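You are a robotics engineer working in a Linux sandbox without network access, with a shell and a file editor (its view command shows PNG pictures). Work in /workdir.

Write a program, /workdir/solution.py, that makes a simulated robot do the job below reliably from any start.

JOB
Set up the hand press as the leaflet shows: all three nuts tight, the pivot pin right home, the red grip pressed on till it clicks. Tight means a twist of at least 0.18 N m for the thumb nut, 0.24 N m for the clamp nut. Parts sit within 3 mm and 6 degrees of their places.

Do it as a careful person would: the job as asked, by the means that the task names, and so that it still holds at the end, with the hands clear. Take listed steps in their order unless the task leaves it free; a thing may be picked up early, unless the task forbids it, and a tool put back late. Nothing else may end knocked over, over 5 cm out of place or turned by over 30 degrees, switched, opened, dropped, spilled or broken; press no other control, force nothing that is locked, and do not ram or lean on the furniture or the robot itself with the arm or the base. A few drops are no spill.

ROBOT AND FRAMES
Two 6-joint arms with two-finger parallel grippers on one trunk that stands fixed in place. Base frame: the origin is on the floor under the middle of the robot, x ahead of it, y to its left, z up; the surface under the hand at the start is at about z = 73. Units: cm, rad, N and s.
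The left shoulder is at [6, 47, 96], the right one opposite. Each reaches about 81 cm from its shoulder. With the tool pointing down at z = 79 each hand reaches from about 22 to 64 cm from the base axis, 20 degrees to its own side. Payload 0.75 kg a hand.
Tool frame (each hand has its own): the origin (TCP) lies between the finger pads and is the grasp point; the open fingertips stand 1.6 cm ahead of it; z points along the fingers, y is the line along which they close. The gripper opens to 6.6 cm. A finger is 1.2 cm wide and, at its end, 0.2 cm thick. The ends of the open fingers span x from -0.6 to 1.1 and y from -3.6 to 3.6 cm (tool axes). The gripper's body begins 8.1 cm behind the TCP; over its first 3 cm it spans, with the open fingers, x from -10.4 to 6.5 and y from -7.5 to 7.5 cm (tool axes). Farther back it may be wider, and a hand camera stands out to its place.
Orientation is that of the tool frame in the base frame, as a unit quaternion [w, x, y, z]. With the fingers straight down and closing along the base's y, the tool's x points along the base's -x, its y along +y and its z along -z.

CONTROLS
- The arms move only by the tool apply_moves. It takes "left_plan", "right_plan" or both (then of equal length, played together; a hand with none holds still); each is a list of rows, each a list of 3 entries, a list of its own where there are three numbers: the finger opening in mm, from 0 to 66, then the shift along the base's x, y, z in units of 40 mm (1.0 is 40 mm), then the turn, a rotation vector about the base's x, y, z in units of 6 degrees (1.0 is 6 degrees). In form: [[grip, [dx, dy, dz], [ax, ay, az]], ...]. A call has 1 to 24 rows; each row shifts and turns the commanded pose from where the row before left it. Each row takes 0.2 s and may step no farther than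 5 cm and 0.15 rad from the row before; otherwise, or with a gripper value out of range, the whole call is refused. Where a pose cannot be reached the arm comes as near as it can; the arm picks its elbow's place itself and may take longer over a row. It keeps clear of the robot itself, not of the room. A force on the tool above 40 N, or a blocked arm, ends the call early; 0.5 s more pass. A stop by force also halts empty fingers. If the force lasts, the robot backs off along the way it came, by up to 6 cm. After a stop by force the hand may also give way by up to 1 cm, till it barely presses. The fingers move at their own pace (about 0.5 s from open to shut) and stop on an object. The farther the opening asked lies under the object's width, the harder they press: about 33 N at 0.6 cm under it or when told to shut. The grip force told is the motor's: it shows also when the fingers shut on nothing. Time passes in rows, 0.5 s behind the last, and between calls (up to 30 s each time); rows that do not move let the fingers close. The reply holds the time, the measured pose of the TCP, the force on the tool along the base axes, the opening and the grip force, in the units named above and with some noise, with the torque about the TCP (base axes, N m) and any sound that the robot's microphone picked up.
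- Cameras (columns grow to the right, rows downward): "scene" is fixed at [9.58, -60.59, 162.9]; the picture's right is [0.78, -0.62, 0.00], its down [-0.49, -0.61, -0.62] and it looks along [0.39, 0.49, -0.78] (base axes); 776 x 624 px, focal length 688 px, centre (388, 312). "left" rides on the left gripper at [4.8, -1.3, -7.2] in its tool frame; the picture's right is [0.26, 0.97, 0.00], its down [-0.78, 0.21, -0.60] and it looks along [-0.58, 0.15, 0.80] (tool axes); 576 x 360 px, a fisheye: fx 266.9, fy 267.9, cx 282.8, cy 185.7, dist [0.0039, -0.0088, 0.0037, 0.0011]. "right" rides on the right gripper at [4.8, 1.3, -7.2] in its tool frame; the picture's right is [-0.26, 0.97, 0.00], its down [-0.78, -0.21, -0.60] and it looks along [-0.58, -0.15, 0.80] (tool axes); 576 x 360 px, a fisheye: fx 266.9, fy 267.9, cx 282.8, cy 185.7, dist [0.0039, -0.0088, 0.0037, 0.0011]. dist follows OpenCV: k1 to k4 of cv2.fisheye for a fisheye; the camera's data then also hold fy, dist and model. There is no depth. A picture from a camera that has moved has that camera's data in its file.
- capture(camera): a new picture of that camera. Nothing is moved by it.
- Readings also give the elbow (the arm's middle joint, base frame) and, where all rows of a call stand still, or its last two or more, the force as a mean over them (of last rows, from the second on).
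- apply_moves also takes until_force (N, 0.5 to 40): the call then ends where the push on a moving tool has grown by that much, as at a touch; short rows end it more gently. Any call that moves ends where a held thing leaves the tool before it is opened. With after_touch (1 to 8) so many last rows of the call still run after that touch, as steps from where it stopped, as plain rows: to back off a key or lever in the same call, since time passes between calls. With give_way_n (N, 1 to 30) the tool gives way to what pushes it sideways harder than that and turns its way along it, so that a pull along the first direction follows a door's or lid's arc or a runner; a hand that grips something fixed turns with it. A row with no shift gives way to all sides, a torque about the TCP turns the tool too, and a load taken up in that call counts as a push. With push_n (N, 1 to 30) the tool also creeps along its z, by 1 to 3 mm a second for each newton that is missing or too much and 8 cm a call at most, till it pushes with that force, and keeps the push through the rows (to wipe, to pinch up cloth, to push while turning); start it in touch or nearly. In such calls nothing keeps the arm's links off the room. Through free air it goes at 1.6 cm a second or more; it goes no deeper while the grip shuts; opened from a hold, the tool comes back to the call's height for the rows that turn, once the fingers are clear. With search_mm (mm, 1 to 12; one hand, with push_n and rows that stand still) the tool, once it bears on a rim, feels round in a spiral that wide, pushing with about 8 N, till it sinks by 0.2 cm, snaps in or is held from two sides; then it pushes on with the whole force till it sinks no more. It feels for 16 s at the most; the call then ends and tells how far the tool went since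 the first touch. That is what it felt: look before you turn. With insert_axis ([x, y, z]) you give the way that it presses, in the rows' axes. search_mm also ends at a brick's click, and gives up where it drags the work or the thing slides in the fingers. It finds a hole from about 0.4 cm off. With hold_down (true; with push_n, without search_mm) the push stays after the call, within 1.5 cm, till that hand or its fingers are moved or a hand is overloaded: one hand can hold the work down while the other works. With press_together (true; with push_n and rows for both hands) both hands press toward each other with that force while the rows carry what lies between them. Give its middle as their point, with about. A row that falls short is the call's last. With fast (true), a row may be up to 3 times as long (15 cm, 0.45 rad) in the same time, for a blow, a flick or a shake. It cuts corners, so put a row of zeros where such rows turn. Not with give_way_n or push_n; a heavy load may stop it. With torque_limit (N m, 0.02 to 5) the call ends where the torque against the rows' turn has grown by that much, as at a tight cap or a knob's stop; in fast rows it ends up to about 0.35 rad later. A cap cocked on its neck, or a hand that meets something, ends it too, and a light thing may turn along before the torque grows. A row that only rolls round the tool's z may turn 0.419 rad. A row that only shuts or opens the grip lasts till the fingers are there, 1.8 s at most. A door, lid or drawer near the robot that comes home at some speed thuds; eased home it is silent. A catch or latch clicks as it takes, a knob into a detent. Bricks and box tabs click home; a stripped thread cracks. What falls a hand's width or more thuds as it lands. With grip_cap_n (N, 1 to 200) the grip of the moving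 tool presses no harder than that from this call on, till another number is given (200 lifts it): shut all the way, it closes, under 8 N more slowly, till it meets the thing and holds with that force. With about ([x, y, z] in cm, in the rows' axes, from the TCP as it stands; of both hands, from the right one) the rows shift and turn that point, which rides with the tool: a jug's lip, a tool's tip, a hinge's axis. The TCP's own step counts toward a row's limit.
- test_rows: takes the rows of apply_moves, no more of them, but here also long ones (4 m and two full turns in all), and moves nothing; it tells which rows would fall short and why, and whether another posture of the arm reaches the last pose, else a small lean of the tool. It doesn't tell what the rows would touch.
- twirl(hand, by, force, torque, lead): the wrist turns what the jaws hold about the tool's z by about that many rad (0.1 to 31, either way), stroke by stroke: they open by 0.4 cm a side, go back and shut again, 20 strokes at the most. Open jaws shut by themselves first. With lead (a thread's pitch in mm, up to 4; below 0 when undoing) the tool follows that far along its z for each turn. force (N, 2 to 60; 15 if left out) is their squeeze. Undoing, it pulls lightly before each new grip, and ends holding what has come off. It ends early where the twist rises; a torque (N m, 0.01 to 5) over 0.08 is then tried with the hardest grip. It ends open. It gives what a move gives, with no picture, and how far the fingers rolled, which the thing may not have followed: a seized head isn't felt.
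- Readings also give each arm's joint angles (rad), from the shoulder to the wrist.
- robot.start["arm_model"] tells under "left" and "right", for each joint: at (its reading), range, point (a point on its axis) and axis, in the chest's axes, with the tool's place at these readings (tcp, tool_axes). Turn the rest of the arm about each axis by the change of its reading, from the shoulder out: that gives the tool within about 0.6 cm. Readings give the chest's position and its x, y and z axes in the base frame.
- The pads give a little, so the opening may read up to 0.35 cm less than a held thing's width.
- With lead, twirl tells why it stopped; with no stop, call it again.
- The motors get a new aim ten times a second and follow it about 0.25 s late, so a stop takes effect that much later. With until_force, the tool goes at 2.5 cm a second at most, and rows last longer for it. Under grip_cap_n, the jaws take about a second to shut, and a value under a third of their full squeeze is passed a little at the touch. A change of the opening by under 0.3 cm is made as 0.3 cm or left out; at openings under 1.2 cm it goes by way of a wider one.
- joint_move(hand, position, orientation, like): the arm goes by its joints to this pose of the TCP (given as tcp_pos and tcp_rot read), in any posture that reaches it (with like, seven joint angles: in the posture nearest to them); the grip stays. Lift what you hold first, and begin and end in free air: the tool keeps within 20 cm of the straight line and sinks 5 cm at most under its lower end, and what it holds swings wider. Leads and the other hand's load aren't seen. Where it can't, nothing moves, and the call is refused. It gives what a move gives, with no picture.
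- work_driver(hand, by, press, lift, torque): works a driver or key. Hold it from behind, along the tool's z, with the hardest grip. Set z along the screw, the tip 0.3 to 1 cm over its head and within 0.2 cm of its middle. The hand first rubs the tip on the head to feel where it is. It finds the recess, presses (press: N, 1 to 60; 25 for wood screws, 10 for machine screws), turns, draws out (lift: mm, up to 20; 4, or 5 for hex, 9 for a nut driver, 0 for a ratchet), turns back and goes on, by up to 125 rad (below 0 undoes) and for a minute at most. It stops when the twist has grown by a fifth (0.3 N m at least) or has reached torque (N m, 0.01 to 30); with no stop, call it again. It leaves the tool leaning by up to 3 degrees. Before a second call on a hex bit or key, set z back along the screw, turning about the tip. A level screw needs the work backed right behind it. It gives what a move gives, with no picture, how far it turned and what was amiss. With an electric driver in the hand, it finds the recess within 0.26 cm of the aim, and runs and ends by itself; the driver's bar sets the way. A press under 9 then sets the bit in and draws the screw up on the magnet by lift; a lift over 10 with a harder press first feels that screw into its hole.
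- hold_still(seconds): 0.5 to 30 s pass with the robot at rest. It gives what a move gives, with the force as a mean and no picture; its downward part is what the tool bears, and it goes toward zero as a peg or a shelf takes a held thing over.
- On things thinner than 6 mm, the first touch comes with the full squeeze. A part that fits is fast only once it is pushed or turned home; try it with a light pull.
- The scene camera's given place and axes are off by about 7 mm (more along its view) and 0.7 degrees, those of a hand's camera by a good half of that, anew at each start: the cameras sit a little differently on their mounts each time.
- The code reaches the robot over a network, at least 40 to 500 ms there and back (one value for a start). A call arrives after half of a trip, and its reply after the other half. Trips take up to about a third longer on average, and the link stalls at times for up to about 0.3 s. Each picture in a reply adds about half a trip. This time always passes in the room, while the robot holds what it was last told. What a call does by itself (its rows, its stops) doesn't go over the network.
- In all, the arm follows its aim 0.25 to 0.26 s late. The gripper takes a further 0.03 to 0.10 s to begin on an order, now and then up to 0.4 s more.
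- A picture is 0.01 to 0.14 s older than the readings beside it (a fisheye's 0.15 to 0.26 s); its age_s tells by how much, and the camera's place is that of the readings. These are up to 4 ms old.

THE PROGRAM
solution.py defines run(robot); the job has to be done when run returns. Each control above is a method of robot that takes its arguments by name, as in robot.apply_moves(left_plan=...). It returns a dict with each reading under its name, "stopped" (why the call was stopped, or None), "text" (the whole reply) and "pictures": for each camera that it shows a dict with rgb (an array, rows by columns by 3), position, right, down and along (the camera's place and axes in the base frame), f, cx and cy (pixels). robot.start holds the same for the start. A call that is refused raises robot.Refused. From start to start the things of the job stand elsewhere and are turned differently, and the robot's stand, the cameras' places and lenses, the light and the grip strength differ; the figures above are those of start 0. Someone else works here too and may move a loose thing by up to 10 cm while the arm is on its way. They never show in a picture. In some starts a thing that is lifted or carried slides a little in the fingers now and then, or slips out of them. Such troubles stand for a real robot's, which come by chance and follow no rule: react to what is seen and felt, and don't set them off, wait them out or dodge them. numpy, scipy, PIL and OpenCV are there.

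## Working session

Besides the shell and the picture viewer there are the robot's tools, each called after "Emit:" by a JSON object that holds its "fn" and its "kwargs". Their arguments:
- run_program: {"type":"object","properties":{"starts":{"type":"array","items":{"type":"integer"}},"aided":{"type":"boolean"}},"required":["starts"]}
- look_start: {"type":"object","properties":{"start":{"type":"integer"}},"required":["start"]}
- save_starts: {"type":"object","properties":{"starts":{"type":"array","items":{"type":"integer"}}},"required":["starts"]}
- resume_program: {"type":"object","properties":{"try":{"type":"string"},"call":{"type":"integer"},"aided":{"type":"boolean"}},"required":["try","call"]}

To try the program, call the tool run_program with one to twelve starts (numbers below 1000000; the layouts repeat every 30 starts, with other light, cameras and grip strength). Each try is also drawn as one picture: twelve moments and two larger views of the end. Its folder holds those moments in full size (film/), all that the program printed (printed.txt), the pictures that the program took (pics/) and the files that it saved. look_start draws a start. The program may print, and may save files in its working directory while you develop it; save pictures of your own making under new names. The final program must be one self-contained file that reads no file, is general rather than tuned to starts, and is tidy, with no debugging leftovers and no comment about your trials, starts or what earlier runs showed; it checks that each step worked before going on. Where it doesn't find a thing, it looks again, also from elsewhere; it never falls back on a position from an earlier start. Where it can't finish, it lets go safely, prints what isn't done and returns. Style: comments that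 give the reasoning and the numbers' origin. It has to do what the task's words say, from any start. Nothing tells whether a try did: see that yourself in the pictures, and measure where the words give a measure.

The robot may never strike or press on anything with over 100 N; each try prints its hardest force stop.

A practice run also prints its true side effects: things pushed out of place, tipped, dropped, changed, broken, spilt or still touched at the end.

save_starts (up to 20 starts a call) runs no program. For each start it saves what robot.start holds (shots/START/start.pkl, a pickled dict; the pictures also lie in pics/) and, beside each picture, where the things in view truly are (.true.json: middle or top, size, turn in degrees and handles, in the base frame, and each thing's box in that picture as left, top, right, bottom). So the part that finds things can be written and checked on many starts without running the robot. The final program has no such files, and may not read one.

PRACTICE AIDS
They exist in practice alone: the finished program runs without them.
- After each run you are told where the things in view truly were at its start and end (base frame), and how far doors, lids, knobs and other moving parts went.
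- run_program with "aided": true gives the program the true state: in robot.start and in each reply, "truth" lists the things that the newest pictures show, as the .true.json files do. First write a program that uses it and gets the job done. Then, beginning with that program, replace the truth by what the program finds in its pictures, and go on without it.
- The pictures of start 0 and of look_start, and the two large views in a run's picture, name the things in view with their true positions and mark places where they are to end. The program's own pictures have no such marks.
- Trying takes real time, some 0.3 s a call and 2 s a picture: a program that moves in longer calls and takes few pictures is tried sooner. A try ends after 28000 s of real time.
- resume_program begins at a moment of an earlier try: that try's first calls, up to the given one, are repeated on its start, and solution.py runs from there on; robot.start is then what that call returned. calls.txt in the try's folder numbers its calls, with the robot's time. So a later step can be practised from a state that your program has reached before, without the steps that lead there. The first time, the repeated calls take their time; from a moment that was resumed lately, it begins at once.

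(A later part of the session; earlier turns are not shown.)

```bash
cd /workdir && cat src/g_world.py src/h_eyes.py
```

```text
# ---------------------------------------------------------------- what stands where

class Relief:
    """The height of all that stands on the table, as a map for quick tests of many points."""
    CELL, CORNER, SIZE = 0.2, np.array([-70, -75]), (600, 750)

    def __init__(self, solids, beneath=None):
        self.height = np.full(self.SIZE, TABLE, np.float32) if beneath is None else beneath.height.copy()
        self.padded = {}
        for solid in solids:
            (i0, j0), (i1, j1) = self.cells(solid.vertices.min(0)), self.cells(solid.vertices.max(0)) + 1
            feet = grid(np.arange(i0, i1), np.arange(j0, j1), [0]) * self.CELL + [*self.CORNER, 0]
            bottom, top = passage(solid.hull, feet, Z)
            patch = self.height[i0:i1, j0:j1]
            patch[:] = np.maximum(patch, np.where(bottom < top, top, TABLE).reshape(patch.shape))

    def cells(self, points):
        return ((points[..., :2] - self.CORNER) / self.CELL + 0.5).astype(int).clip(0, np.array(self.SIZE) - 1)

    def room(self, points, margin):
        """The least height of each set of points over all that lies within `margin` sideways."""
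        if margin not in self.padded:
            disc = cv2.getStructuringElement(cv2.MORPH_ELLIPSE, (2 * round(margin / self.CELL) + 1,) * 2)
            self.padded[margin] = cv2.dilate(self.height, disc)
        at = self.cells(points)
        return (points[..., 2] - self.padded[margin][at[..., 0], at[..., 1]]).min(-1)


class Thing:
    """Anything on the table. Once fitted, it sits on its `host`, ideally in the pose `seat`."""

    def __init__(self, name, shape, M=None, host=None, seat=np.eye(4)):
        self.name, self.shape, self.pose, self.host, self.seat = name, shape, M, host, seat
        self.fitted = M is not None and host is not None

    @property
    def goal(self):
        return self.host.pose @ self.seat


class Cell:
    """The two arms and all they know of the table; moves them about without touching anything."""
    TRAVEL_ROOM = 2.0   # covers the joints' friction band and their lag on the way

    def __init__(self, robot):
        self.robot, self.readings = robot, dict(robot.start)
        self.arms = [Arm(robot, self.readings, side) for side in ("left", "right")]
        self.board, self.base = Thing("board", BOARD, np.eye(4)), Thing("base", BASE, np.eye(4))
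        self.landmarks = [self.board, Thing("holders", HOLDERS, np.eye(4), self.board),
                          self.base, Thing("posts", POSTS, np.eye(4), self.base)]
        self.parts = list_parts(self.base)
        self.things = self.landmarks + self.parts
        self.base_doubt = planar_doubt(0.1, 0.02)
        self.ground = self.lay_out_room(unexplored=True)
        self.reliefs = {}

    def other(self, arm):
        return self.arms[arm is self.arms[0]]

    def lay_out_room(self, unexplored=False):
        """Keep off the robot's deck, mast and shoulders, and within its width: walls may stand beside it."""
        (x, left), (_, right) = [arm.shoulder[:2, 3] for arm in self.arms]
        solids = [box((-70, x + 12), (-75, 75), (TABLE, 9.7)), box((-70, x + 5), (right + 37, left - 37), (0, 99)),
                  box((-70, 50), (left + 11, 75), (TABLE, 99)), box((-70, 50), (-75, right - 11), (TABLE, 99)),
                  rod(7, (0, 35), x, left), rod(7, (0, 35), x, right)]
        if unexplored:
            solids += [box((-70, 50), (-75, 75), (TABLE, 11)), box((20, 50), (-75, 75), (TABLE, 30))]
        return Relief(solids)

    def move(self, thing, M):
        for other in self.things:
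            if other.fitted and other.host is thing:
                self.move(other, M @ inv(thing.pose) @ other.pose)
        thing.pose = M

    def jostle(self):
        """The base stands loose on the board; a few newtons slide it."""
        self.base_doubt = planar_doubt(2, 0.3)

    def present(self, without=()):
        return [t for t in self.things if t.pose is not None and t not in without]

    def hulls(self, without=()):
        return [s.hull @ inv(t.pose) for t in self.present(without) for s in t.shape.solids]

    def relief(self, without=()):
        things = self.present([*without, *(arm.load for arm in self.arms)])
        key = id(self.ground), np.array([t.pose for t in things]).tobytes()
        if key not in self.reliefs:
            self.reliefs = dict(list(self.reliefs.items())[-1:])
            self.reliefs[key] = Relief([s.moved(t.pose) for t in things for s in t.shape.solids], self.ground)
        return self.reliefs[key]

    def clear(self, arm, q, margin, opening=None, without=(), load=None, alone=False, beside=0.0):
        """For each of the joint angles: in reach, with the fingertips and load `margin` off all else?

        The rest of the hand, whose points lie wider apart, keeps a little more. `alone` leaves the
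        other arm out of account, and `beside` asks for more room sideways.
        """
        relief, tools, good = self.relief(without), arm.tool(q), arm.reaches(q, -DEG)
        opening = np.broadcast_to(max(arm.width, arm.opening) if opening is None else opening, len(q))
        bodies = [(tools @ pose(np.outer(opening, Y * side / 2)), points * [1, side, 1], room)
                  for points, room in ((FINGERTIP, margin), (FINGER_ROOT, max(margin, 0.6))) for side in (1, -1)]
        bodies += [(tools, np.vstack(PALM), max(margin, 0.6))] + ([] if load is None else [(tools, load, margin)])
        for frames, points, room in bodies:
            good[good] = relief.room(place(frames[good], points), max(room, beside)) > room
        if good.any() and not alone:
            forearms = place(arm.forearm(q[good]), FOREARM_POINTS)
            own = np.concatenate([forearms] + [place(frames[good], thinned(p, 4)) for frames, p, _ in bodies], 1)
            gaps = cKDTree(self.other(arm).bulk()).query(own, distance_upper_bound=4 + margin)[0]
            good[good] = np.isinf(gaps).all(1) & (relief.room(forearms, 2.0) > 2)
        return good

    def route(self, arm, goal):
        """Corners of a free way to the goal, direct or by raised poses; None if there is none."""
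        start, load = arm.q, arm.load_points()
        ends, upward = np.array([start, goal]), np.array([0, -1, 0.1, 0, 0, 0])
        detours = [np.zeros((0, 6))]
        for up in (0.06, 0.12, 0.2, 0.35):
            detours += [[ends.mean(0) + up * upward], ends + up * upward]
        for spread in np.linspace(0.05, 0.3, 40):
            near = ends + spread * (random.normal(size=(2, 6)) * random.random((2, 1)) + upward)
            detours += [np.insert(near, 1, ends.mean(0) + random.random(6) * (arm.parked - ends.mean(0)), axis=0)]
        for detour in detours:
            corners = [start, *np.clip(detour, arm.LOWEST, arm.HIGHEST), goal]
            path = spaced_out(corners, 1.5, 0.12)
            # The ends may lie closer to things than the way between them.
            away = norm(arm.tool(path)[:, None, :3, 3] - arm.tool(ends)[:, :3, 3], axis=2).min(1) > 5
            if all(self.clear(arm, q, room, load=load).all()
                   for q, room in ((path[away], self.TRAVEL_ROOM), (path[~away], 0.6)) if len(q)):
                return corners
        return None

    def travel(self, arm, goal):
        if arm.adrift:
            arm.jump(arm.q)
        corners = self.route(arm, goal)
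        if corners is None:
            raise Setback("no free way for the arm")
        arm.planned, arm.trim = arm.q, np.zeros(6)
        if arm.follow(spaced_out(corners, 4, 0.13), touching=True, rest=True):
            raise Setback("the arm was stopped on its way")

    def park(self, arm):
        if np.abs(arm.q - arm.parked).max() > 0.1:
            self.travel(arm, arm.parked)


class Setback(Exception):
    """A step went wrong in a way that a fresh look and another try may mend."""
# ---------------------------------------------------------------- looking

class Eyes(Cell):
    """Takes pictures from well chosen places and fits the known shapes to them."""

    def look(self, arm):
        """A picture whose camera is placed by the board and the base; the arm learns from it."""
        rgb, q = arm.capture()
        for holder in self.arms:
            if holder.load:
                holder.load.pose = holder.tool() @ holder.in_hand
        expected, doubt = arm.camera(q, arm.errors), arm.camera_doubt(q)
        own = [place(inv(expected) @ arm.tool(q), points) for points in arm.fingers()]
        view = View(rgb, arm.lens, expected, own + [place(inv(expected), b) for b in self.other(arm).bodies()])
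        fits = [self.fit_camera(view, expected, expected, doubt)]
        while len(fits) < 4 and max(fit[0].support for fit in fits) < 0.72 and len(arm.sightings) < 6:
            fits.append(self.fit_camera(view, self.search_camera(view, expected, doubt), expected, doubt))
        evidence, (camera, base), covariance = max(fits, key=lambda fit: fit[0].merit)
        view.pose, view.support = expected, evidence.support
        if view.support > 0.55:
            view.pose, self.base_doubt = camera, covariance[6:, 6:] + planar_doubt(0.03, 0.005)
            self.move(self.base, pose(base[:3, 3] * [1, 1, 0], about(Z, rotvec(base[:3, :3])[2])))
            # Take out what the arm knew before, so that it isn't counted twice.
            news = inv(covariance[:6, :6]) - inv(doubt) + 0.01 * np.eye(6)
            arm.learn(q, nudged(camera, inv(news) @ inv(doubt) @ step_to(expected, camera)), news)
        view.tool = arm.tool(q)
        view.balance(self.hulls())
        return view

    def search_camera(self, view, expected, doubt):
        """The camera pose within the doubt that best lays the board and base on their colours."""
        def rate(steps, blur):
            worlds = view.pose @ inv(nudged(expected, steps))
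            found, length = sum(view.rate(t.shape, worlds @ t.pose, blur) for t in (self.board, self.base))
            return found / (length + 600)

        return nudged(expected, evolve(rate, doubt, 1000, (14, 14, 7, 7, 4, 4)))

    def search_part(self, part, start, views, doubt):
        """The pose within the doubt, which is given at the part's middle, whose outlines show best."""
        def poses(steps):
            return nudged(start @ pose(part.shape.centre), steps) @ pose(-part.shape.centre)

        def rate(steps, blur):
            found, length = sum(view.rate(part.shape, poses(steps), blur) for view in views)
            return found / (length + 60)

        return poses(evolve(rate, doubt, 600, (7, 4, 4, 2, 2)))

    def fit_camera(self, view, start, expected, doubt):
        """Fit the camera and the base together. Returns the evidence, both poses and their covariance."""
        before, prior = np.array([expected, self.base.pose]), inv(block_diag(doubt, self.base_doubt))
        poses, step = np.array([start, self.base.pose]), np.zeros(12)
        for reach in (7, 4, 2, 2, 2):
            view.pose, base = poses = nudged(poses, step.reshape(2, 6))
            self.move(self.base, base)
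            eye, evidence = view.pose[:3, 3], Evidence(0, 0)
            for t in self.landmarks:
                slopes = np.c_[-np.eye(6), carried_over(eye - base[:3, 3]) * (self.base in (t, t.host))]
                evidence += view.evidence(t.shape, t.pose, self.hulls([t]), reach, eye).through(slopes)
            covariance = inv(evidence.information + prior)
            step = covariance @ (evidence.pull + prior @ step_to(poses, before).ravel())
        self.move(self.base, before[1])
        return evidence, nudged(poses, step.reshape(2, 6)), covariance

    def fit_part(self, part, start, views, doubt, reaches=(8, 5, 3, 2, 2)):
        """The pose that best fits the views, given the doubt about `start` at the part's middle."""
        hulls, middle = self.hulls([part]), pose(part.shape.centre)
        M, step = start @ middle, np.zeros(6)
        for reach in reaches:
            M = nudged(M, step)
            evidence = sum((view.evidence(part.shape, M @ inv(middle), hulls, reach, M[:3, 3]) for view in views),
                           Evidence())
            step = inv(evidence.information + inv(doubt)) @ (evidence.pull + inv(doubt) @ step_to(M, start @ middle))
        return nudged(M, step) @ inv(middle), evidence

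    def viewpoints(self, arm, points, distances, elevations, besides=()):
        """Joint angles from which the arm sees the points, best first; unlike the cameras `besides` is good."""
        count, centre = 2500, points.mean(0)
        outward = about(Z, random.uniform(0, 2 * np.pi, count)) @ about(Y, -random.uniform(*elevations, count) * DEG) @ X
        slant = rot(random.normal(size=(count, 3)) * [0.3, 0.2, 0])
        axes = turn_onto(Z, -outward) @ about(Z, random.uniform(0, 2 * np.pi, count)) @ slant
        cameras = pose(centre + outward * random.uniform(*distances, (count, 1)), axes)
        q = arm.solve(cameras @ inv(arm.mount))
        keep = arm.reaches(q, 3 * DEG)
        q, cameras, outward = q[keep], cameras[keep], outward[keep]
        if not len(q):
            return
        area = arm.lens.open_area([place(inv(arm.mount), p) for p in arm.fingers()])
        in_picture = lookup(blurred(area, 12) > 0.9, arm.lens.project(place(inv(cameras), points)))
        hulls = [h for h in self.hulls() if outside(h, points).mean() > 0.3]
        hulls = grown(hulls, -0.1) + grown([hull_of(b) for b in self.other(arm).bodies()], 0.3)
        merit = (in_picture & ~hidden(cameras[:, None, :3, 3], points, hulls)).mean(1)
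        for camera in besides:
            merit *= 0.3 + 0.7 * np.sin(angle(outward, camera[:3, 3] - centre)).clip(0, 0.8) / 0.8
        merit -= 0.03 * np.abs(q - arm.q).max(1) + 0.1 * norm(cameras[:, :3, 3] - centre, axis=1) / distances[0]
        for best in np.array_split(np.argsort(-merit), len(q) // 40 + 1):
            yield from q[best[self.clear(arm, q[best], self.TRAVEL_ROOM)]]

    def face(self, arm, points, distances, elevations=(30, 85), besides=()):
        for q in itertools.islice(self.viewpoints(arm, points, distances, elevations, besides), 5):
            if self.route(arm, q):
                return self.travel(arm, q)
        raise Setback("no place to look from")

    def survey(self):
        """Pictures of the whole board and the table round it."""
        views = []
        for arm in self.arms:
            for x, y in ((-12, 9), (9, 9), (9, 31), (-12, 31)):
                patch = grid(x + np.linspace(-12, 12, 5), arm.sign * y + np.linspace(-13, 13, 5), [1])
                self.face(arm, patch, (27, 36), (48, 88))
                views.append(self.look(arm))
            self.park(arm)
        return views

    def find_press(self):
        """Look from high above until each arm has seen where the board and the base are."""
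        for arm in self.arms:
            arm.jump(arm.parked)
        for arm in self.arms:
            for attempt in range(6):
                turn = about(Z, -arm.sign * (0.9 + 0.15 * attempt * (-1) ** attempt)) @ about(Y, np.pi - 0.3)
                arm.jump(inverse(inv(arm.stand) @ pose([42, arm.sign * (10 + 2 * attempt), 108], turn)))
                self.look(arm)
                if arm.sightings:
                    break
            else:
                raise Setback("the press's base is not to be seen")
            arm.jump(arm.parked)
        self.ground = self.lay_out_room(unexplored=True)
```

```bash
cd /workdir && cat src/i_part.py src/j_hands.py src/k_fit.py
```

```text
# ---------------------------------------------------------------- the job's parts

class Part(Thing):
    """A loose part: where it belongs, which turns leave it the same, and how it can lie and be held.

    It goes into its place along `way`, meets the press `entry` before it is home, and may slide
    the last `slide` by itself. A pinch is (point, closing direction, width); the hand may be
    tilted about that direction. `tips` are the turns, in degrees, by which it can fall over.
    """
    PAD_MIDDLE = 0.35               # the tool's x at the middle of a pad
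    BITES = (0.2, 0.7, 1.1)         # the tool's z at the pinch; the fingers end at 1.62

    def __init__(self, name, shape, host, seat, entry, pinches, turns=36, flips=False, tips=(), slide=0.0):
        super().__init__(name, shape, None, host, seat)
        self.entry, self.slide, self.round = entry, slide, turns > 4
        self.symmetries = pose(R=about(Z, np.arange(turns) * 2 * np.pi / turns))
        if flips:
            over = turned(np.eye(4), about(X, np.pi), shape.centre)
            self.symmetries = np.concatenate([self.symmetries, self.symmetries @ over])
        self.rests = [pose([*-(R @ shape.centre)[:2], -(shape.vertices @ R[2]).min()], R)
                      for R in rot(np.array([0 * Z, *tips]) * DEG)]
        grasps = []
        for (point, closing, width), bite in itertools.product(pinches, self.BITES):
            downward = np.transpose([np.cross(closing, -Z), closing, -Z])
            tilted = about(closing, np.arange(-180, 180, 6) * DEG) @ downward
            tools = pose(point, tilted) @ pose([-self.PAD_MIDDLE, 0, -bite])
            hand = np.vstack(both_fingers(np.vstack([FINGERTIP, FINGER_ROOT]), width + 0.9) + PALM[:3])
            off_middle = norm((point - shape.centre)[:2])
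            grasps += [(tool, width, 2 * self.firmness(tool, width) - 0.1 * off_middle)
                       for tool in tools[shape.distance(place(tools, hand)).min(1) > 0.25]]
        self.grasps, self.widths, self.merits = map(np.array, zip(*grasps))

    def firmness(self, tool, width):
        """From 0 to 1: the wider the patch that a pad touches, the less the part can swivel."""
        patch = PAD[self.shape.distance(place(tool, PAD + Y * (width / 2 - 0.08))) < 0]
        return np.tanh(norm(patch - patch.mean(0), axis=1).mean() / 0.5) if len(patch) else 0.0

    @property
    def way(self):
        return -self.goal[:3, 2]

    def short_of(self, M, gap):
        return shifted(M, np.multiply.outer(gap, -self.way))

    @property
    def standoff(self):
        """How far from home it is quite free of the press; the spindle stands over the column."""
        return self.entry + 1.0 + (SPINDLE_TOP - COLUMN_TOP) * (self.shape in (SPACER, HEAD))


def list_parts(base):
    """The parts in the leaflet's order. Each height is the sum of what lies beneath."""
    def on_column(z):
        return base, pose([COLUMN_X, 0, z])

    def across(width, *heights):
        return [((0, 0, z), Y, width) for z in heights]

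    def either_way(*pinches):
        return [(point, sign * closing, width) for point, closing, width in pinches for sign in (1, -1)]

    head = Part("head", HEAD, *on_column(7.5), 8.1,
                either_way(((-4.9, 0, 5.6), Y, 3.6), ((-5.6, 1, 5), X, 3.2), ((-5.6, -1, 5), X, 3.2),
                           ((0, 1, 7.6), X, 3.6), ((0, -1, 7.6), X, 3.6)), turns=1)
    lever = Part("lever", LEVER, head, pose([-9.02, 0, 6.2]), 2.4, either_way(((-0.5, 0, 1.15), Y, 1.36)),
                 turns=1, tips=[90 * X, -90 * X])
    return [
        Part("fence", FENCE, base, pose([STUD_X, 0, PLATE_TOP], about(Z, np.pi / 2)), 2.0,
             [((x, 0, z), Y, 2.2) for x in (0, -2.5, 2.5, -4, 4) for z in (0.8, 1.0)], turns=2, flips=True, tips=[90 * X]),
        Part("die", DIE, base, pose([DIE_X, 0, 0.9]), 1.1, across(2.58, 1.9, 2.1), tips=[90 * Y, 180 * Y]),
        Part("spacer", SPACER, *on_column(PLATE_TOP), 13.6,
             across(3.2, 2.75, 4.3, 4.9) + [((0, 0, 4.5), unit(X + Y), 4.28)],
             turns=4, flips=True, tips=[90 * Y], slide=1.0),
        *[Part(f"{side} thumb nut", THUMB_NUT, base, pose([STUD_X, y, 3.2]), 0.8, across(2.45, 0.7, 0.8, 0.9, 1.0),
               flips=True, tips=[90 * Y])
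          for side, y in (("left", STUD_Y), ("right", -STUD_Y))],
        head,
        Part("washer", WASHER, *on_column(15.9), 1.3, across(3.0, 0.2), flips=True, slide=0.8),
        Part("clamp nut", CLAMP_NUT, *on_column(16.3), 0.9, across(3.4, 1.0, 1.25), tips=[90 * Y]),
        Part("spring", SPRING, head, pose([-10.5, 0, 2.8]), 0.5, across(2.12, 1.3, 1.55), flips=True, tips=[90 * Y]),
        Part("ram", RAM, head, pose([-10.5, 0, -3]), 8.0, across(2.38, 8.4, 8.7), tips=[86 * Y]),
        lever,
        Part("pivot pin", PIN, head, pose([-5.8, 2.4, 7.2], about(X, np.pi / 2)), 4.2, across(1.58, 4.9, 5.2),
             tips=[84 * Y]),
        Part("red grip", GRIP, lever, pose([-3.39, 0, 2.7]), 4.8, across(2.33, 3.2, 4.6), tips=[90 * Y])]
# ---------------------------------------------------------------- picking up and setting down

@dataclasses.dataclass
class Carry:
    """One arm's way of taking a part from `start` to `end`, which may be its final place."""
    arm: Arm
    grasp: np.ndarray
    width: float
    start: np.ndarray
    end: np.ndarray
    final: bool


class Hands(Eyes):
    NARROW, WIDE = 1.1, 2.4     # how much wider than a part the fingers open, where they must and may

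    def holds(self, arm, part, poses, grasps, shift):
        """The merit of each of the grasps (columns) at each pose (rows), and the best of the part's turns.

        The hand must be clear there, and the arm must also reach the pose moved by `shift`.
        All poses have the same side up, so the first tells which grasps come from above.
        """
        in_part = part.symmetries[:, None] @ part.grasps[grasps]
        rising = poses[0, 2, :3] @ in_part[..., :3, :3]
        from_above = (rising[..., 2] < 0.1) & (np.abs(rising[..., 1]) < np.abs(rising[..., 1]).min() + 0.15)
        merit = np.full((len(poses), *from_above.shape), -np.inf, np.float32)
        at = np.argwhere(np.broadcast_to(from_above & (np.abs(rising[..., 1]) < 0.5), merit.shape))
        for batch in np.array_split(at, len(at) // 4000 + 1) if len(at) else []:
            tools = poses[batch[:, 0]] @ in_part[batch[:, 1], batch[:, 2]]
            q, away, widths = arm.solve(tools), arm.solve(shifted(tools, shift)), part.widths[grasps][batch[:, 2]]
            good = arm.reaches(q, 0.5 * DEG) & arm.reaches(away, DEG)
            good[good] = self.clear(arm, q[good], 0.2, widths[good] + self.NARROW, [part], alone=True)
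            roomy = self.clear(arm, q[good], 0.2, widths[good] + self.WIDE, [part], alone=True, beside=0.6)
            easy = sum(0.15 * arm.reaches(end[good], spare * DEG) for end in (q, away) for spare in (6, 14))
            # With a nearly straight elbow the hand is hard to steer and its force is read falsely.
            easy -= np.interp(np.minimum(q, away)[good, 2], np.array([22, 36, 55]) * DEG, [2, 0.6, 0])
            merit[tuple(batch[good].T)] = 0.5 * roomy + easy - 0.5 * tools[good, 2, 2] - 0.05 * np.abs(q[good, 5])
        return merit.max(1), merit.argmax(1)

    def free_spots(self, part, rest):
        """Poses in which the part could wait on the board, well clear of all else."""
        yaws = [0] if part.round and rest[2, 2] > 0.99 else np.arange(0, 360, 15) * DEG
        spots = grid(np.arange(-18, 9, 2), np.arange(-34, 35, 2), yaws)
        poses = pose(spots * [1, 1, 0], about(Z, spots[:, 2])) @ rest
        points = place(poses, part.shape.points) * [1, 1, 0]
        inside = outside(BOARD.solids[0].hull[:-2], points).max(1) < -1
        return random.permutation(poses[inside & (self.relief([part]).room(points, 2.0) > -0.1)])[:len(yaws) * 30]

    def plan(self, part):
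        """The next carry: to the part's place if an arm can do that, else to where a new grip is taken."""
        def rate(poses, shift, worth=None):
            """Merits and turns by pose, arm and grasp; with `worth` only for grasps that have any."""
            merit = np.full((len(poses), 2, len(part.grasps)), -np.inf)
            turn = np.zeros(merit.shape, int)
            for a, arm in enumerate(self.arms):
                grasps = np.arange(len(part.grasps)) if worth is None else np.flatnonzero(worth[a] > -np.inf)
                if len(grasps) and len(poses):
                    merit[:, a, grasps], turn[:, a, grasps] = self.holds(arm, part, poses, grasps, shift)
            return merit + (part.merits if worth is None else worth), turn

        def best(poses, merit, turn, final):
            i, a, g = np.unravel_index(merit.argmax(), merit.shape)
            return Carry(self.arms[a], part.grasps[g], part.widths[g], part.pose @ part.symmetries[first_turn[a, g]],
                         poses[i] @ part.symmetries[turn[i, a, g]], final)

        (first,), (first_turn,) = rate(part.pose[None], 3 * Z)
        last, turn = rate(part.short_of(part.goal, [part.slide]), (part.slide - part.standoff) * part.way)
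        last[last < last.max() - 1.0] = -np.inf     # rather a new grip than a poor one
        if (first + last).max() > -np.inf:
            return best([part.goal], first + last - part.merits, turn, True)
        spots, onward = [self.free_spots(part, rest) for rest in part.rests], last[0]
        for _ in range(2):
            useful = []
            for poses in spots:
                worth = rate(poses, 3 * Z, onward)[0].max((1, 2))
                poses, worth = poses[worth > -np.inf], worth[worth > -np.inf]
                merit, turn = rate(poses, 3 * Z, first)
                if np.isfinite(merit).any():
                    return best(poses, merit + worth[:, None, None], turn, False)
                useful.append(rate(poses[:12], 3 * Z)[0])
            onward = np.concatenate(useful).max(0, initial=-np.inf)
        raise Setback(f"no hand can get at the {part.name}")

    def hover(self, arm, tool):
        """Go to the lowest pose straight above `tool` that leaves room to travel."""
        q = arm.solve(shifted(tool, np.outer(np.arange(0, 12, 0.5), Z)))
        for margin in (self.TRAVEL_ROOM, 1.0):
            free = self.clear(arm, q, margin, load=arm.load_points())
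            if free.any():
                return self.travel(arm, q[free][0])
        raise Setback("no room above the place")

    def lower(self, arm, tool):
        for height in (2, 1):
            arm.glide(shifted(tool, height * Z))
        arm.settle(shifted(tool, 0.7 * Z), -Z, 0.12)
        arm.glide(tool, pace=0.3, touching=True)

    def pick(self, part, carry):
        arm, part.pose = carry.arm, carry.start
        at_part = arm.solve(part.pose @ carry.grasp)[None]
        roomy = self.clear(arm, at_part, 0.2, carry.width + self.WIDE, [part], beside=0.6)[0]
        arm.opening = min(OPEN, carry.width + (self.WIDE if roomy else self.NARROW))
        self.hover(arm, part.pose @ carry.grasp)
        self.confirm(part, self.look(arm))
        tool = part.pose @ carry.grasp
        self.lower(arm, tool)
        arm.grip(0)
        if abs(arm.width - carry.width) > 0.45:
            arm.grip(min(OPEN, arm.width + self.WIDE))
            raise Setback(f"the {part.name} isn't between the fingers")
        arm.load, arm.in_hand = part, inv(arm.tool()) @ part.pose
        arm.in_hand = shifted(arm.in_hand, -Y * (arm.in_hand @ carry.grasp)[1, 3])     # the fingers centre it
        self.rise(arm)

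    def rise(self, arm):
        """Straight up, till there is room to travel."""
        tools = shifted(arm.tool(), np.outer(np.arange(1, 20, 0.5), Z))
        for margin in (self.TRAVEL_ROOM, 1.0):
            free = self.clear(arm, arm.solve(tools), margin, load=arm.load_points())
            if free.any():
                return arm.glide(tools[free][0], pace=1.0)

    def release(self, arm):
        part = arm.load
        part.pose, arm.load = arm.tool() @ arm.in_hand, None
        arm.grip(min(OPEN, arm.width + self.NARROW + 0.2))

    def confirm(self, part, view):
        M, evidence = self.fit_part(part, part.pose, [view], planar_doubt(3, 0.2))
        if evidence.support < 0.5:
            raise Setback(f"the {part.name} is no longer where it was")
        part.pose = M

    def measure_load(self, arm):
        """Fit the held part and its host to a picture from each hand, so that the arm's own errors cancel."""
        part, views = arm.load, [self.look(self.other(arm)), self.look(arm)]
        if part.host in self.parts:
            M, evidence = self.fit_part(part.host, part.host.pose, views, planar_doubt(1, 0.1), (4, 2, 2))
            if evidence.support > 0.45:
                self.move(part.host, M)
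        # Between the pads a part can slide, and above all swivel.
        tool = views[1].tool
        spread = (carried_over(place(part.pose, part.shape.centre) - tool[:3, 3]) @ np.kron(np.eye(2), tool[:3, :3])
                  * [1.5 * DEG, 10 * DEG, 1.5 * DEG, 0.4, 0.15, 0.4])
        doubt = spread @ spread.T
        starts = [part.pose, self.search_part(part, part.pose, views, doubt)]
        fits = [self.fit_part(part, M, views, doubt) for M in starts]
        part.pose, evidence = max(fits, key=lambda fit: fit[1].merit)
        arm.in_hand = inv(tool) @ part.pose
        return views, evidence
# ---------------------------------------------------------------- fitting the parts

class Fitter(Hands):
    def set_down(self, part, carry):
        arm = carry.arm
        tool = carry.end @ inv(arm.in_hand)
        self.hover(arm, tool)
        self.lower(arm, shifted(tool, -0.2 * Z))
        self.release(arm)
        part.pose = carry.end
        self.rise(arm)

    def tool_at(self, arm, turn, gap):
        """The tool's pose with its load `gap` short of home, in the given one of its like turns."""
        return arm.load.short_of(arm.load.goal @ turn, gap) @ inv(arm.in_hand)

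    def gap(self, arm, turn):
        return (self.tool_at(arm, turn, 0) - arm.tool()) @ np.r_[arm.in_hand[:3, 3], 1] @ np.r_[arm.load.way, 0]

    def enter(self, arm, turn, depth):
        """Line the load up with its place and get it started, by `depth`."""
        part, at = arm.load, functools.partial(self.tool_at, arm, turn)
        self.hover(arm, at(part.standoff))
        arm.glide(at(part.standoff), rest=True)
        focus = place(part.short_of(part.goal @ turn, part.entry + 0.5), part.shape.points)
        self.face(self.other(arm), focus, (15, 26), (20, 60), [arm.camera(arm.q, arm.errors)])
        for attempt in range(4):
            self.measure_load(arm)
            arm.glide(at(part.entry + 0.8), pace=0.3)
            arm.settle(at(part.entry + 0.25), part.way, 0.035)
            self.jostle()
            for beyond in (depth, depth + 0.25):
                arm.glide(at(part.entry - beyond), pace=0.15, touching=True)
                if self.gap(arm, turn) < part.entry - 0.7 * depth:
                    return
            if attempt:
                arm.push(part.way, 3, search_mm=3)
                if self.gap(arm, turn) < part.entry - 0.7 * depth:
                    return
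            arm.glide(at(part.entry + 1.2), rest=True)
        raise Setback(f"the {part.name} won't go in")

    def stroke(self, arm, part, M, grasps, merits=0.0):
        """The longest clockwise sweep round a nut at M: the grasp's number and the nut's poses."""
        turns = M @ pose(R=about(Z, np.arange(0, -360, -6) * DEG))
        q = arm.solve((turns[:, None] @ grasps).reshape(-1, 4, 4))
        good = arm.reaches(q, 3 * DEG) & (q[:, 2] > 42 * DEG)
        good[good] = self.clear(arm, q[good], 0.2, part.widths[0] + self.NARROW, [part], alone=True, beside=0.6)
        q, good = q.reshape(len(turns), -1, 6), good.reshape(len(turns), -1)
        good &= np.roll(good, 1, 0) & (np.abs(q - np.roll(q, 1, 0)).max(2) < 20 * DEG)
        runs = np.zeros(good.shape, int)
        for i in np.arange(2 * len(turns)) % len(turns):
            runs[i] = np.minimum(runs[i - 1] + 1, 22) * good[i]
        end, grasp = np.unravel_index((np.log(runs + 0.1) + merits).argmax(), runs.shape)
        return grasp, turns[np.arange(end - runs[end, grasp], end + 1)]
```

```bash
cd /workdir && cat dev/x_log.py dev/x_truth.py dev/x_all.py dev/x_nut.py dev/replay.py dev/ed.py dev/synth.py dev/feas.py; ls runs
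```

```text
import pickle,time,sys,traceback
cv2.setNumThreads(1)
np.set_printoptions(precision=2,suppress=True,linewidth=200)
LOG=open('log.txt','w')
def log(*a): print(*a,file=LOG,flush=True)
K6=np.r_[[1/DEG]*3,[10]*3]
class Spy:
    def __init__(s,r): s.r=r;s.start=r.start;s.Refused=r.Refused;s.n=0;s.truth={};s.f=open('calls.pkl','wb');s.keep('start',{},r.start)
    def keep(s,name,kw,out):
        s.last_truth=out.get('truth') or getattr(s,'last_truth',[])
        for t in out.get('truth') or []: s.truth[t['name'],t['name']=='thumb nut' and t['centre'][1]>-2.5]=t
        o=dict(out);o.pop('text',None)
        if o.get('pictures'): o['pictures']={k:dict(p,rgb=cv2.imencode('.png',p['rgb'])[1]) for k,p in o['pictures'].items()}
        pickle.dump((name,kw,o),s.f);s.f.flush()
    def __getattr__(s,name):
        def call(**kw):
            out=getattr(s.r,name)(**kw);s.n+=1;s.keep(name,kw,out)
            extra=[l for l in out['text'].split('\n') if l and not l.startswith(('left_','right_','time_s','chest','left joints','right joints'))]
            if extra and name!='capture': log('   TEXT',s.n,' | '.join(extra)[:300])
            return out
        return call
SHAPES={k:v for k,v in globals().items() if isinstance(v,Shape)}
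class _Out(pickle.Pickler):
    def persistent_id(s,o):
        if isinstance(o,Spy): return 'robot'
        if isinstance(o,type) and globals().get(o.__name__) is o and o.__module__==Spy.__module__: return o.__name__
        if isinstance(o,Shape): return [k for k,v in SHAPES.items() if v is o][0]
def checkpoint(c):
    c.reliefs={};n=c.robot.n;log('CHECKPOINT',n)
    with open('ck%d.pkl'%n,'wb') as f: _Out(f).dump(c)
def restore(robot,run,n):
    r=Spy(robot);r.n=n
    class In(pickle.Unpickler):
        def persistent_load(s,k): return r if k=='robot' else globals()[k]
    c=In(open(f'/workdir/runs/{run}/ck{n}.pkl','rb')).load()
    return c,{p.name:p for p in c.parts}
KEY={'lower die':'die','guide fence':'fence','square spacer':'spacer','press head':'head','thick washer':'washer','return spring':'spring','press ram':'ram','press lever':'lever','pivot pin':'pivot pin','thumb nut':'thumb nut','clamp nut':'clamp nut','lever grip':'red grip'}
def from_truth(c,parts,things):
    base=[t for t in things if t['name']=='press work board'][0];o=c.o=np.array([base['centre'][0]+5,base['centre'][1],73.9])
    P={p.name:p for p in parts}
    for t in things:
        k=KEY.get(t['name'])
        if t['name']=='leaflet':
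            c.things=[x for x in c.things if x.name!='leaflet']+[Thing('leaflet',LEAFLET,pose([*(t['centre']-o)[:2],TABLE],about(Z,(t['yaw']+90)*DEG))@pose([-9.6,0,0]))]
        if not k: continue
        M=pose(np.array([*t['centre'][:2],t['foot_top_z'][0]])-o,about(Z,t['yaw']*DEG))
        if k in('head','lever'): M=M@pose(R=about(Z,np.pi/2))
        if k=='head': M=M@pose([5.35,0,0])
        if k=='pivot pin': M=pose(t['centre']-o,about(X,np.pi/2))@pose([0,0,-2.75])
        if k=='thumb nut': k=('left ' if M[1,3]>0 else 'right ')+k
        P[k].pose=M
    return P
def draw(v,things,z=1,crop=None):
    im=cv2.resize(v.rgb[...,::-1],None,fx=z,fy=z,interpolation=cv2.INTER_CUBIC).copy()
    things=[t for t in things if t.pose is not None]
    for t in things:
        H=[s.hull@inv(o.pose) for o in things if o is not t for s in o.shape.solids]
        for u in v.edges(t.shape,t.pose,H)[1]: cv2.circle(im,tuple(np.round(((u+0.5)*z-0.5)*8).astype(int).tolist()),6,(255,0,255),-1,cv2.LINE_AA,3)
    if crop is not None: im=cv2.getRectSubPix(im,(crop[1],crop[1]),tuple(((v.pixels(crop[0])+.5)*z).clip(0,5000).tolist()))
    return im
def snap(c,name,views,at):
    cv2.imwrite('s%03d_%s.jpg'%(c.robot.n,name.replace(' ','_')),np.hstack([draw(v,c.things,2,(at,480)) for v in views]))
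def st(a,tag,goal=None):
    log('%4d %5.0f %-8s'%(a.robot.n,a.readings['time_s'],tag),a.side[0],'err',None if goal is None else step_to(goal,a.tool()@(a.in_hand if a.load else np.eye(4)))*K6,'F',a.read('wrist_force'),'w',a.width)
def truth_of(c,name):
    base=c.robot.truth['press base',False];o=np.array([*base['centre'][:2],73.9])
    return [(np.array(t['centre'])-o,t['yaw'],t['tilt'],np.array(t['foot_top_z'])-73.9) for t in c.robot.last_truth if KEY.get(t['name']) and name.endswith(KEY[t['name']])]
def wrap(cls,name,after):
    f=getattr(cls,name)
    def g(self,*a,**k):
        n=self.robot.n;pre={x.side:x.in_hand for x in getattr(self,'arms',[])};r=f(self,*a,**k);after(self,r,n,pre,*a,**k);return r
    setattr(cls,name,g)
def _m(c,r,n,pre,a):
    views,e=r;p=a.load;snap(c,p.name,views,place(p.pose,p.shape.centre))
    log('measured',[v.support for v in views],e.support,step_to(pre[a.side],a.in_hand)*K6,'host',step_to(p.host.goal if p.host.host else np.eye(4),p.host.pose)[2:5]*K6[2:5])
wrap(Hands,'measure_load',_m)
def _s(a,r,n,pre,goal,way,tol):
    if tol<.1 or a.robot.n-n>8: log('settle',a.robot.n-n,'calls',step_to(goal@(a.in_hand if a.load else np.eye(4)),a.tool()@(a.in_hand if a.load else np.eye(4)))*K6,'J3 %.0f'%(a.q[2]/DEG))
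wrap(Arm,'settle',_s)
def _g(a,r,n,pre,goal,pace=0,touching=False,rest=False):
    if touching and a.load: st(a,'probe',goal@a.in_hand)
wrap(Arm,'glide',_g)
def fetch(c,p):
    for k in range(6):
        t=time.process_time();carry=c.plan(p)
        a=carry.arm;log('=====',p.name,a.side,carry.final,carry.width,'tilt %.0f'%(angle((carry.end@carry.grasp)[:3,2],-Z)/DEG),'cpu',time.process_time()-t)
        c.park(c.other(a))
        try: c.pick(p,carry);st(a,'picked')
        except Setback as e:
            log('SETBACK',e);c.rise(a);c.look(a);c.park(a);c.look(a)
            from_truth(c,c.parts,[t for t in c.robot.truth.values() if t['name']=='press work board' or KEY.get(t['name']) and p.name.endswith(KEY[t['name']]) and t['foot_top_z'][0]<75.5]);continue
        if carry.final: return carry
        c.set_down(p,carry)
    raise Setback('fetch')
def begin(robot):
    c=Fitter(Spy(robot));c.find_press();V=c.survey()
    P=from_truth(c,c.parts,list(c.robot.truth.values()));c.ground=c.lay_out_room()
    return c,P
def tr(c,p):
    t=min([t for t in c.robot.last_truth if KEY.get(t['name']) and p.name.endswith(KEY[t['name']])] or [None],key=lambda t:t and norm(t['centre']-c.o-p.goal[:3,3]))
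    b=c.robot.truth['press base',False]
    if t: log('TRUE',p.name,t['centre']-c.o-place(p.goal,p.shape.centre),t['yaw'],t['tilt'],'base',b['centre']-c.o,b['yaw'],b['tilt'])
def done(c,p,a):
    c.release(a);p.pose=p.goal;p.fitted=True;c.rise(a);c.look(a);tr(c,p);checkpoint(c)
def plain(c,p,depth=.4,over=.2):
    carry=fetch(c,p);a=carry.arm;turn=inv(p.goal)@carry.end
    c.enter(a,turn,depth);c.park(c.other(a))
    for g in list(np.arange(p.entry-1.5,p.slide+.3,-2))+[p.slide-over]: a.glide(c.tool_at(a,turn,g),pace=.3,touching=True)
    done(c,p,a)
def tq(c,a,p,tag):
    T=[t for t in c.robot.last_truth if t['name']=='press base']+[min([t for t in c.robot.last_truth if p.name.endswith(t['name'])],key=lambda t:norm(t['centre']-c.o-p.goal[:3,3]))]
    log(c.robot.n,tag,'t6 %.2f'%(a.tcp_read()[:3,2]@a.read('ft_torque')),'Tz',a.read('ft_torque')[2],'Fz',a.read('wrist_force')[2],'lag6 %.2f'%((a.aim-a.q)[5]/DEG),'w',a.width,'off',step_to(a.tool(a.planned),a.tool())[3:]*10,[(*np.round(t['centre']-c.o,1).tolist(),t['yaw']) for t in T])
    return T[-1]['foot_top_z'][0]-73.9-p.goal[2,3]
def nut(c,p):
    carry=fetch(c,p);a=carry.arm
    G=inv(p.goal)@carry.end
    _,T=c.stroke(a,p,p.goal,(G@carry.grasp)[None]);log('first stroke',len(T))
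    T=inv(p.goal)@T;c.enter(a,T[0]@G,.2);c.measure_load(a);log('seen',step_to(p.goal@T[0]@G,p.pose)*K6);c.park(c.other(a))
    h=c.gap(a,T[0]@G);tq(c,a,p,'on');T=p.goal@T
    a.follow(a.solve(shifted(T@G@inv(a.in_hand),Z*(h-.15))),touching=True);tq(c,a,p,'first')
    c.release(a);c.rise(a)
    v=c.look(a);snap(c,'released',[v],p.goal[:3,3]);checkpoint(c)
    return a,h
def run_down(c,p,a,h,until):
    g,T=c.stroke(a,p,p.goal,p.grasps,.5*p.merits);G=p.grasps[g];log('strokes',len(T),'tilt',angle(G[:3,2],-Z)/DEG,G[:3,3],a.solve(T[[0,-1]]@G)/DEG)
    a.opening=p.widths[0]+1.1;c.hover(a,shifted(T[0]@G,h*Z));a.glide(shifted(T[0]@G,(h+.6)*Z))
    for k in range(60):
        a.glide(shifted(T[0]@G,h*Z));a.grip(0)
        a.follow(a.solve(shifted(T@G,Z*h)),touching=True);h=tq(c,a,p,'turn%d'%k)
        a.grip(p.widths[0]+1.1)
        if h<until: break
        a.follow(a.solve(shifted(T[::-1]@G,Z*(h+.5))))
    p.pose=shifted(p.goal,h*Z);c.rise(a);c.jostle();c.look(a);log('base',step_to(np.eye(4),c.base.pose)*K6);checkpoint(c)
def run(robot):
    c,P=begin(robot)
    try:
        for n in('spacer','head'): plain(c,P[n])
        if c.o[0]<50:
            plain(c,P['washer'])
            p=P['clamp nut'];a,h=nut(c,p);run_down(c,p,a,h,.12)
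        else:
            for n in('die','spring','ram','lever'): plain(c,P[n],over=.1 if n in('spring','ram') else .2)
            p=P['pivot pin'];plain(c,p,.8)
            p=P['red grip'];plain(c,p,.5,-.5)
    except Setback as e: log('SETBACK',e)
import os;os.environ['OMP_NUM_THREADS']='1';os.environ['OPENBLAS_NUM_THREADS']='1'
import sys,pickle,time,glob,json
from core import *
import core
cv2.setNumThreads(1)
np.set_printoptions(precision=2,suppress=True,linewidth=200)
K6=np.r_[[1/DEG]*3,[10]*3]
def calls(run):
    with open(f'/workdir/runs/{run}/calls.pkl','rb') as f:
        while True:
            try: n,kw,o=pickle.load(f)
            except Exception: return
            for p in (o.get('pictures') or {}).values(): p['rgb']=cv2.imdecode(p['rgb'],1)
            yield n,kw,o
class Fake:
    def capture(s,camera): return s.out
def replay(run,cls=None,n=99):
    it=calls(run);r=Fake();r.start=next(it)[2];c=(cls or Eyes)(r);V=[]
    for name,kw,o in it:
        if name=='capture':
            r.out=o;V.append(c.look(c.arms[kw['camera']=='right']))
            if len(V)>=n: break
        else: c.readings.update(o)
    return c,V
def draw(v,things,z=1,crop=None):
    im=cv2.resize(v.rgb[...,::-1],None,fx=z,fy=z,interpolation=cv2.INTER_CUBIC).copy()
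    things=[t for t in things if t.pose is not None]
    for t in things:
        H=[s.hull@inv(o.pose) for o in things if o is not t for s in o.shape.solids]
        for u in v.edges(t.shape,t.pose,H)[1]: cv2.circle(im,tuple(np.round(((u+0.5)*z-0.5)*8).astype(int).tolist()),6,(255,0,255),-1,cv2.LINE_AA,3)
    if crop is not None: im=cv2.getRectSubPix(im,(crop[1],crop[1]),tuple(((v.pixels(crop[0])+.5)*z).clip(0,5000).tolist()))
    return im
def sheet(I,n,name='/workdir/tmp/a.jpg'):
    I=list(I);I+=[I[0]*0]*(-len(I)%n);cv2.imwrite(name,np.vstack([np.hstack(I[i:i+n]) for i in range(0,len(I),n)]))
import glob,re
def _find(text):
    F=[f for f in sorted(glob.glob('/workdir/src/*.py')) if text in open(f).read()]
    assert len(F)==1,(text[:60],F);s=open(F[0]).read();assert s.count(text)==1,('twice',text[:60]);return F[0],s
def sub(a,b):
    f,s=_find(a);open(f,'w').write(s.replace(a,b))
def redef(head,new):
    """replace the def/class whose first line starts with head (including its indent)"""
    f,s=_find('\n'+head);i=s.index('\n'+head)+1;ind=len(head)-len(head.lstrip())
    m=re.compile(r'\n+ {0,%d}\S'%ind).search(s,i);j=m.start() if m else len(s.rstrip('\n'))
    if not new.strip(): i=len(s[:i].rstrip('\n'))
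    open(f,'w').write(s[:i]+new.strip('\n')+s[j:])
from replay import *
import pm
exec(open('/workdir/dev/x_truth.py').read().split('def draw')[0])
import copy
_B=Thing('base',BASE,np.eye(4));_P=pickle.dumps((_B,list_parts(_B)))
def _lp(base):
    b,P=pickle.loads(_P)
    for p,q in zip(P,_Q):
        p.shape=q.shape
        if p.host is b: p.host=base
    return P
_Q=list_parts(_B);core.list_parts=_lp
def cell(s,cls=None):
    r=Fake();r.start=pickle.load(open(f'/workdir/shots/{s}/start.pkl','rb'));c=(cls or Hands)(r)
    T=pm.truth(s)
    B=[t for t in T if t['name']=='press base'] or [dict(name='press base',centre=np.add([t for t in T if t['name']=='press work board'][0]['centre'],[5,0,0]))]
    T=T+B;o=np.array([*B[0]['centre'][:2],73.9])
    for a in c.arms: a.guess=shifted(a.stand,-o);setq(a,a.parked)
    P=from_truth(c,c.parts,T);c.ground=c.lay_out_room();c.o=o
    return c,P
def setq(a,q):
    M=a.stand@forward(q);a.readings[a.side+'_tcp_pos']=M[:3,3];a.readings[a.side+'_tcp_rot']=np.roll(Rotation.from_matrix(M[:3,:3]).as_quat(),1)
from synth import *
for s in map(int,sys.argv[1:]):
    c,P=cell(s);out='%2d %s'%(s,c.o[:2]);t=time.process_time()
    for p in c.parts:
        out+=' |'+p.name.split()[-1][:4]
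        try:
          for i in range(4):
            if p.pose is None: break
            k=c.plan(p);out+=' %s%.0f'%(k.arm.side[0].upper(),angle((k.end@k.grasp)[:3,2],-Z)/DEG);p.pose=k.end
            if k.final: break
        except Setback: out+=' XXX'
        p.pose=p.goal
    print(out,'%.1fs'%(time.process_time()-t),flush=True)
003_start0
004_start0
005_start0
005_start1
005_start2
006_start1
007_start1
008_start0
009_start2
010_start2
011_start18
011_start5
012_start31
012_start35
012_start36
012_start37
012_start40
012_start41
012_start43
012_start48
012_start51
012_start52
012_start55
012_start58
013_start0
013_start2
013_start3
014_start7
015_start7
016_start0
016_start4
017_start0
017_start4
018_start0
018_start2
019_start0
020_start0
021_start0
021_start2
021_start4
022_start0
023_start0
024_start2
024_start4
```

```bash
cd /workdir && ./lg runs/024_start2/log.txt | head -20; ls runs/024_start2/pics | grep png | head -40; ./lg runs/024_start4/log.txt | head -50
```

```text
===== spacer right True 3.2 tilt 60 cpu 0.21
SETBACK the spacer is no longer where it was
===== spacer right True 3.2 tilt 60 cpu 0.14
SETBACK the spacer is no longer where it was
===== spacer right True 3.2 tilt 60 cpu 0.22
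SETBACK the spacer is no longer where it was
===== spacer right True 3.2 tilt 60 cpu 0.21
SETBACK the spacer is no longer where it was
===== spacer right True 3.2 tilt 60 cpu 0.12
SETBACK the spacer is no longer where it was
===== spacer right True 3.2 tilt 60 cpu 0.18
SETBACK the spacer is no longer where it was
SETBACK fetch
000_left.png
000_right.png
000_scene.png
008_left.png
014_right.png
020_left.png
024_left.png
027_left.png
030_left.png
034_right.png
037_right.png
039_right.png
042_right.png
048_right.png
050_right.png
053_right.png
056_right.png
058_right.png
061_right.png
064_right.png
066_right.png
069_right.png
071_right.png
074_right.png
076_right.png
079_right.png
081_right.png
083_right.png
086_right.png
088_right.png
090_right.png
===== spacer left True 3.2 tilt 54 cpu 0.19
 44 87 picked l err None F [7.9 -5.7 -11.] w 3.16
measured [(0.87), (0.70)] 0.76 [0.18 0.11 0.05 0.12 0.11 0.28] host [0.04 -0.08 -0.08]
settle 16 calls [0.11 0.02 0.12 -0.02 0.39 -3.41] J3 56
 68 118 probe l err [-0.05 -0.12 0.15 -0.04 0.33 2.5] F [-5.6 8.2 0.3] w 3.16
 69 119 probe l err [-0.01 -0.13 0.31 0.07 0.11 3.62] F [-3.6 4.3 0.8] w 3.16
 72 128 probe l err [0.13 -0.37 0.22 -0.04 -0.41 9.13] F [-3.3 1.9 4.5] w 3.16
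 73 130 probe l err [0. -0.3 0.29 0.37 -0.59 8.92] F [-4.4 2.7 5.5] w 3.16
 74 132 probe l err [0.08 0.03 0.21 0.66 -0.58 5.64] F [-6.4 6.8 4.3] w 3.16
 75 134 probe l err [0.4 0.08 0.4 0.51 -0.48 2.75] F [-8.3 10.7 2.7] w 3.16
 76 136 probe l err [0.16 -0.38 0.46 1.46 -1.35 9.99] F [-16. 17.1 6.8] w 3.16
 77 138 probe l err [0.24 -0.33 0.45 1.99 -1.86 12.44] F [-15.6 15.8 8.8] w 3.16
 78 140 probe l err [0.18 -0.38 0.22 2.23 -2.2 10.99] F [-16.2 16.1 9.3] w 3.16
TRUE spacer [-0. -0.07 -0.05] 90.0 0 base [0.2 -0.1 8.6] -90.0 0
CHECKPOINT 81
===== head left True 3.6 tilt 60 cpu 0.06
 93 164 picked l err None F [7.8 -6.8 -14.6] w 3.58
measured [(0.87), (0.93)] 0.72 [-0.11 0.75 -0.05 1.61 0.53 0.51] host [-0.33 1.33 -0.76]
settle 16 calls [0.29 0.39 -0.09 -0.19 -0.44 -4.83] J3 69
 116 192 probe l err [0.19 0.4 -0.15 -0.42 -0.51 1.44] F [-5.9 3.5 -2.7] w 3.58
 117 193 probe l err [0.19 0.4 -0.15 -0.32 -0.81 3.75] F [-3.4 2.4 -1.1] w 3.58
measured [(0.87), (0.87)] 0.75 [-0. -0.21 0.01 -0.46 -0.07 -0.16] host [-0.39 1.05 -0.75]
settle 1 calls [0.28 0.24 -0.05 -0.19 -0.07 -3.4] J3 70
 123 199 probe l err [0.12 0.26 -0.03 -0.92 0.06 1.75] F [8.3 -12.1 -6.3] w 3.58
 124 200 probe l err [0.08 0.27 -0.19 -1.06 -0.18 3.41] F [4.2 -5.9 -7.6] w 3.58
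 126 205 probe l err [-0.56 -0.11 -0.06 -0.5 -0.95 12.69] F [3.8 -6.3 -3.5] w 3.58
 127 207 probe l err [-1.13 -0.96 0.04 0.66 -1.24 27.47] F [-2.9 1. 2.6] w 3.58
 128 209 probe l err [-0.96 -0.88 0.04 0.85 -1.42 27.82] F [-4.5 2.2 2.2] w 3.58
 129 211 probe l err [-0.89 -0.96 -0.01 1.27 -1.57 31.97] F [-10.1 8. 6.3] w 3.58
 130 212 probe l err [-0.87 -1. 0.07 1.21 -1.94 26.84] F [-6.8 7.9 1.] w 3.58
TRUE head [0.03 -0.01 -0.1] -90.0 1 base [0.2 -0.1 8.6] -90.0 0
CHECKPOINT 133
SETBACK no hand can get at the die
```

View /workdir/start0/pics/000_scene.png

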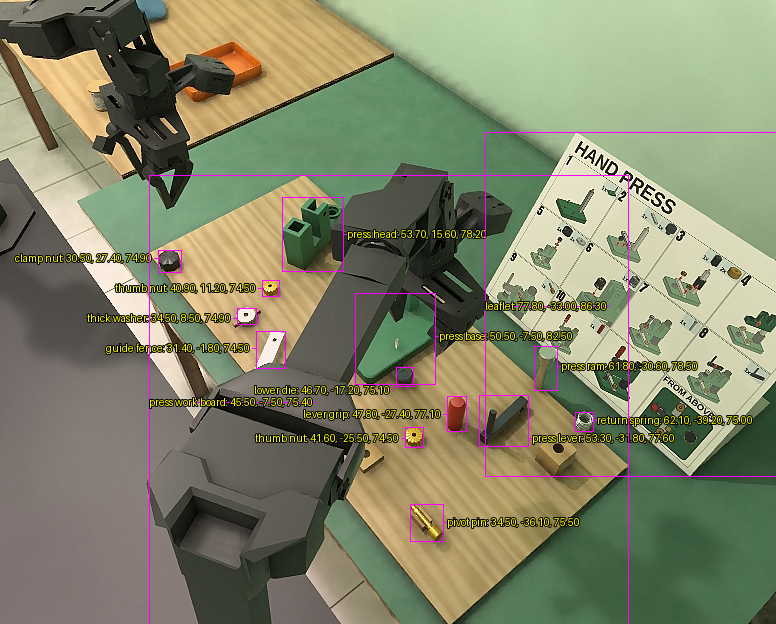

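```bash
cd /workdir && ./sheet 2 runs/024_start2/pics/048_right.png runs/024_start2/pics/050_right.png runs/024_start2/pics/037_right.png runs/024_start2/pics/024_left.png
```

```text
(no output)
```

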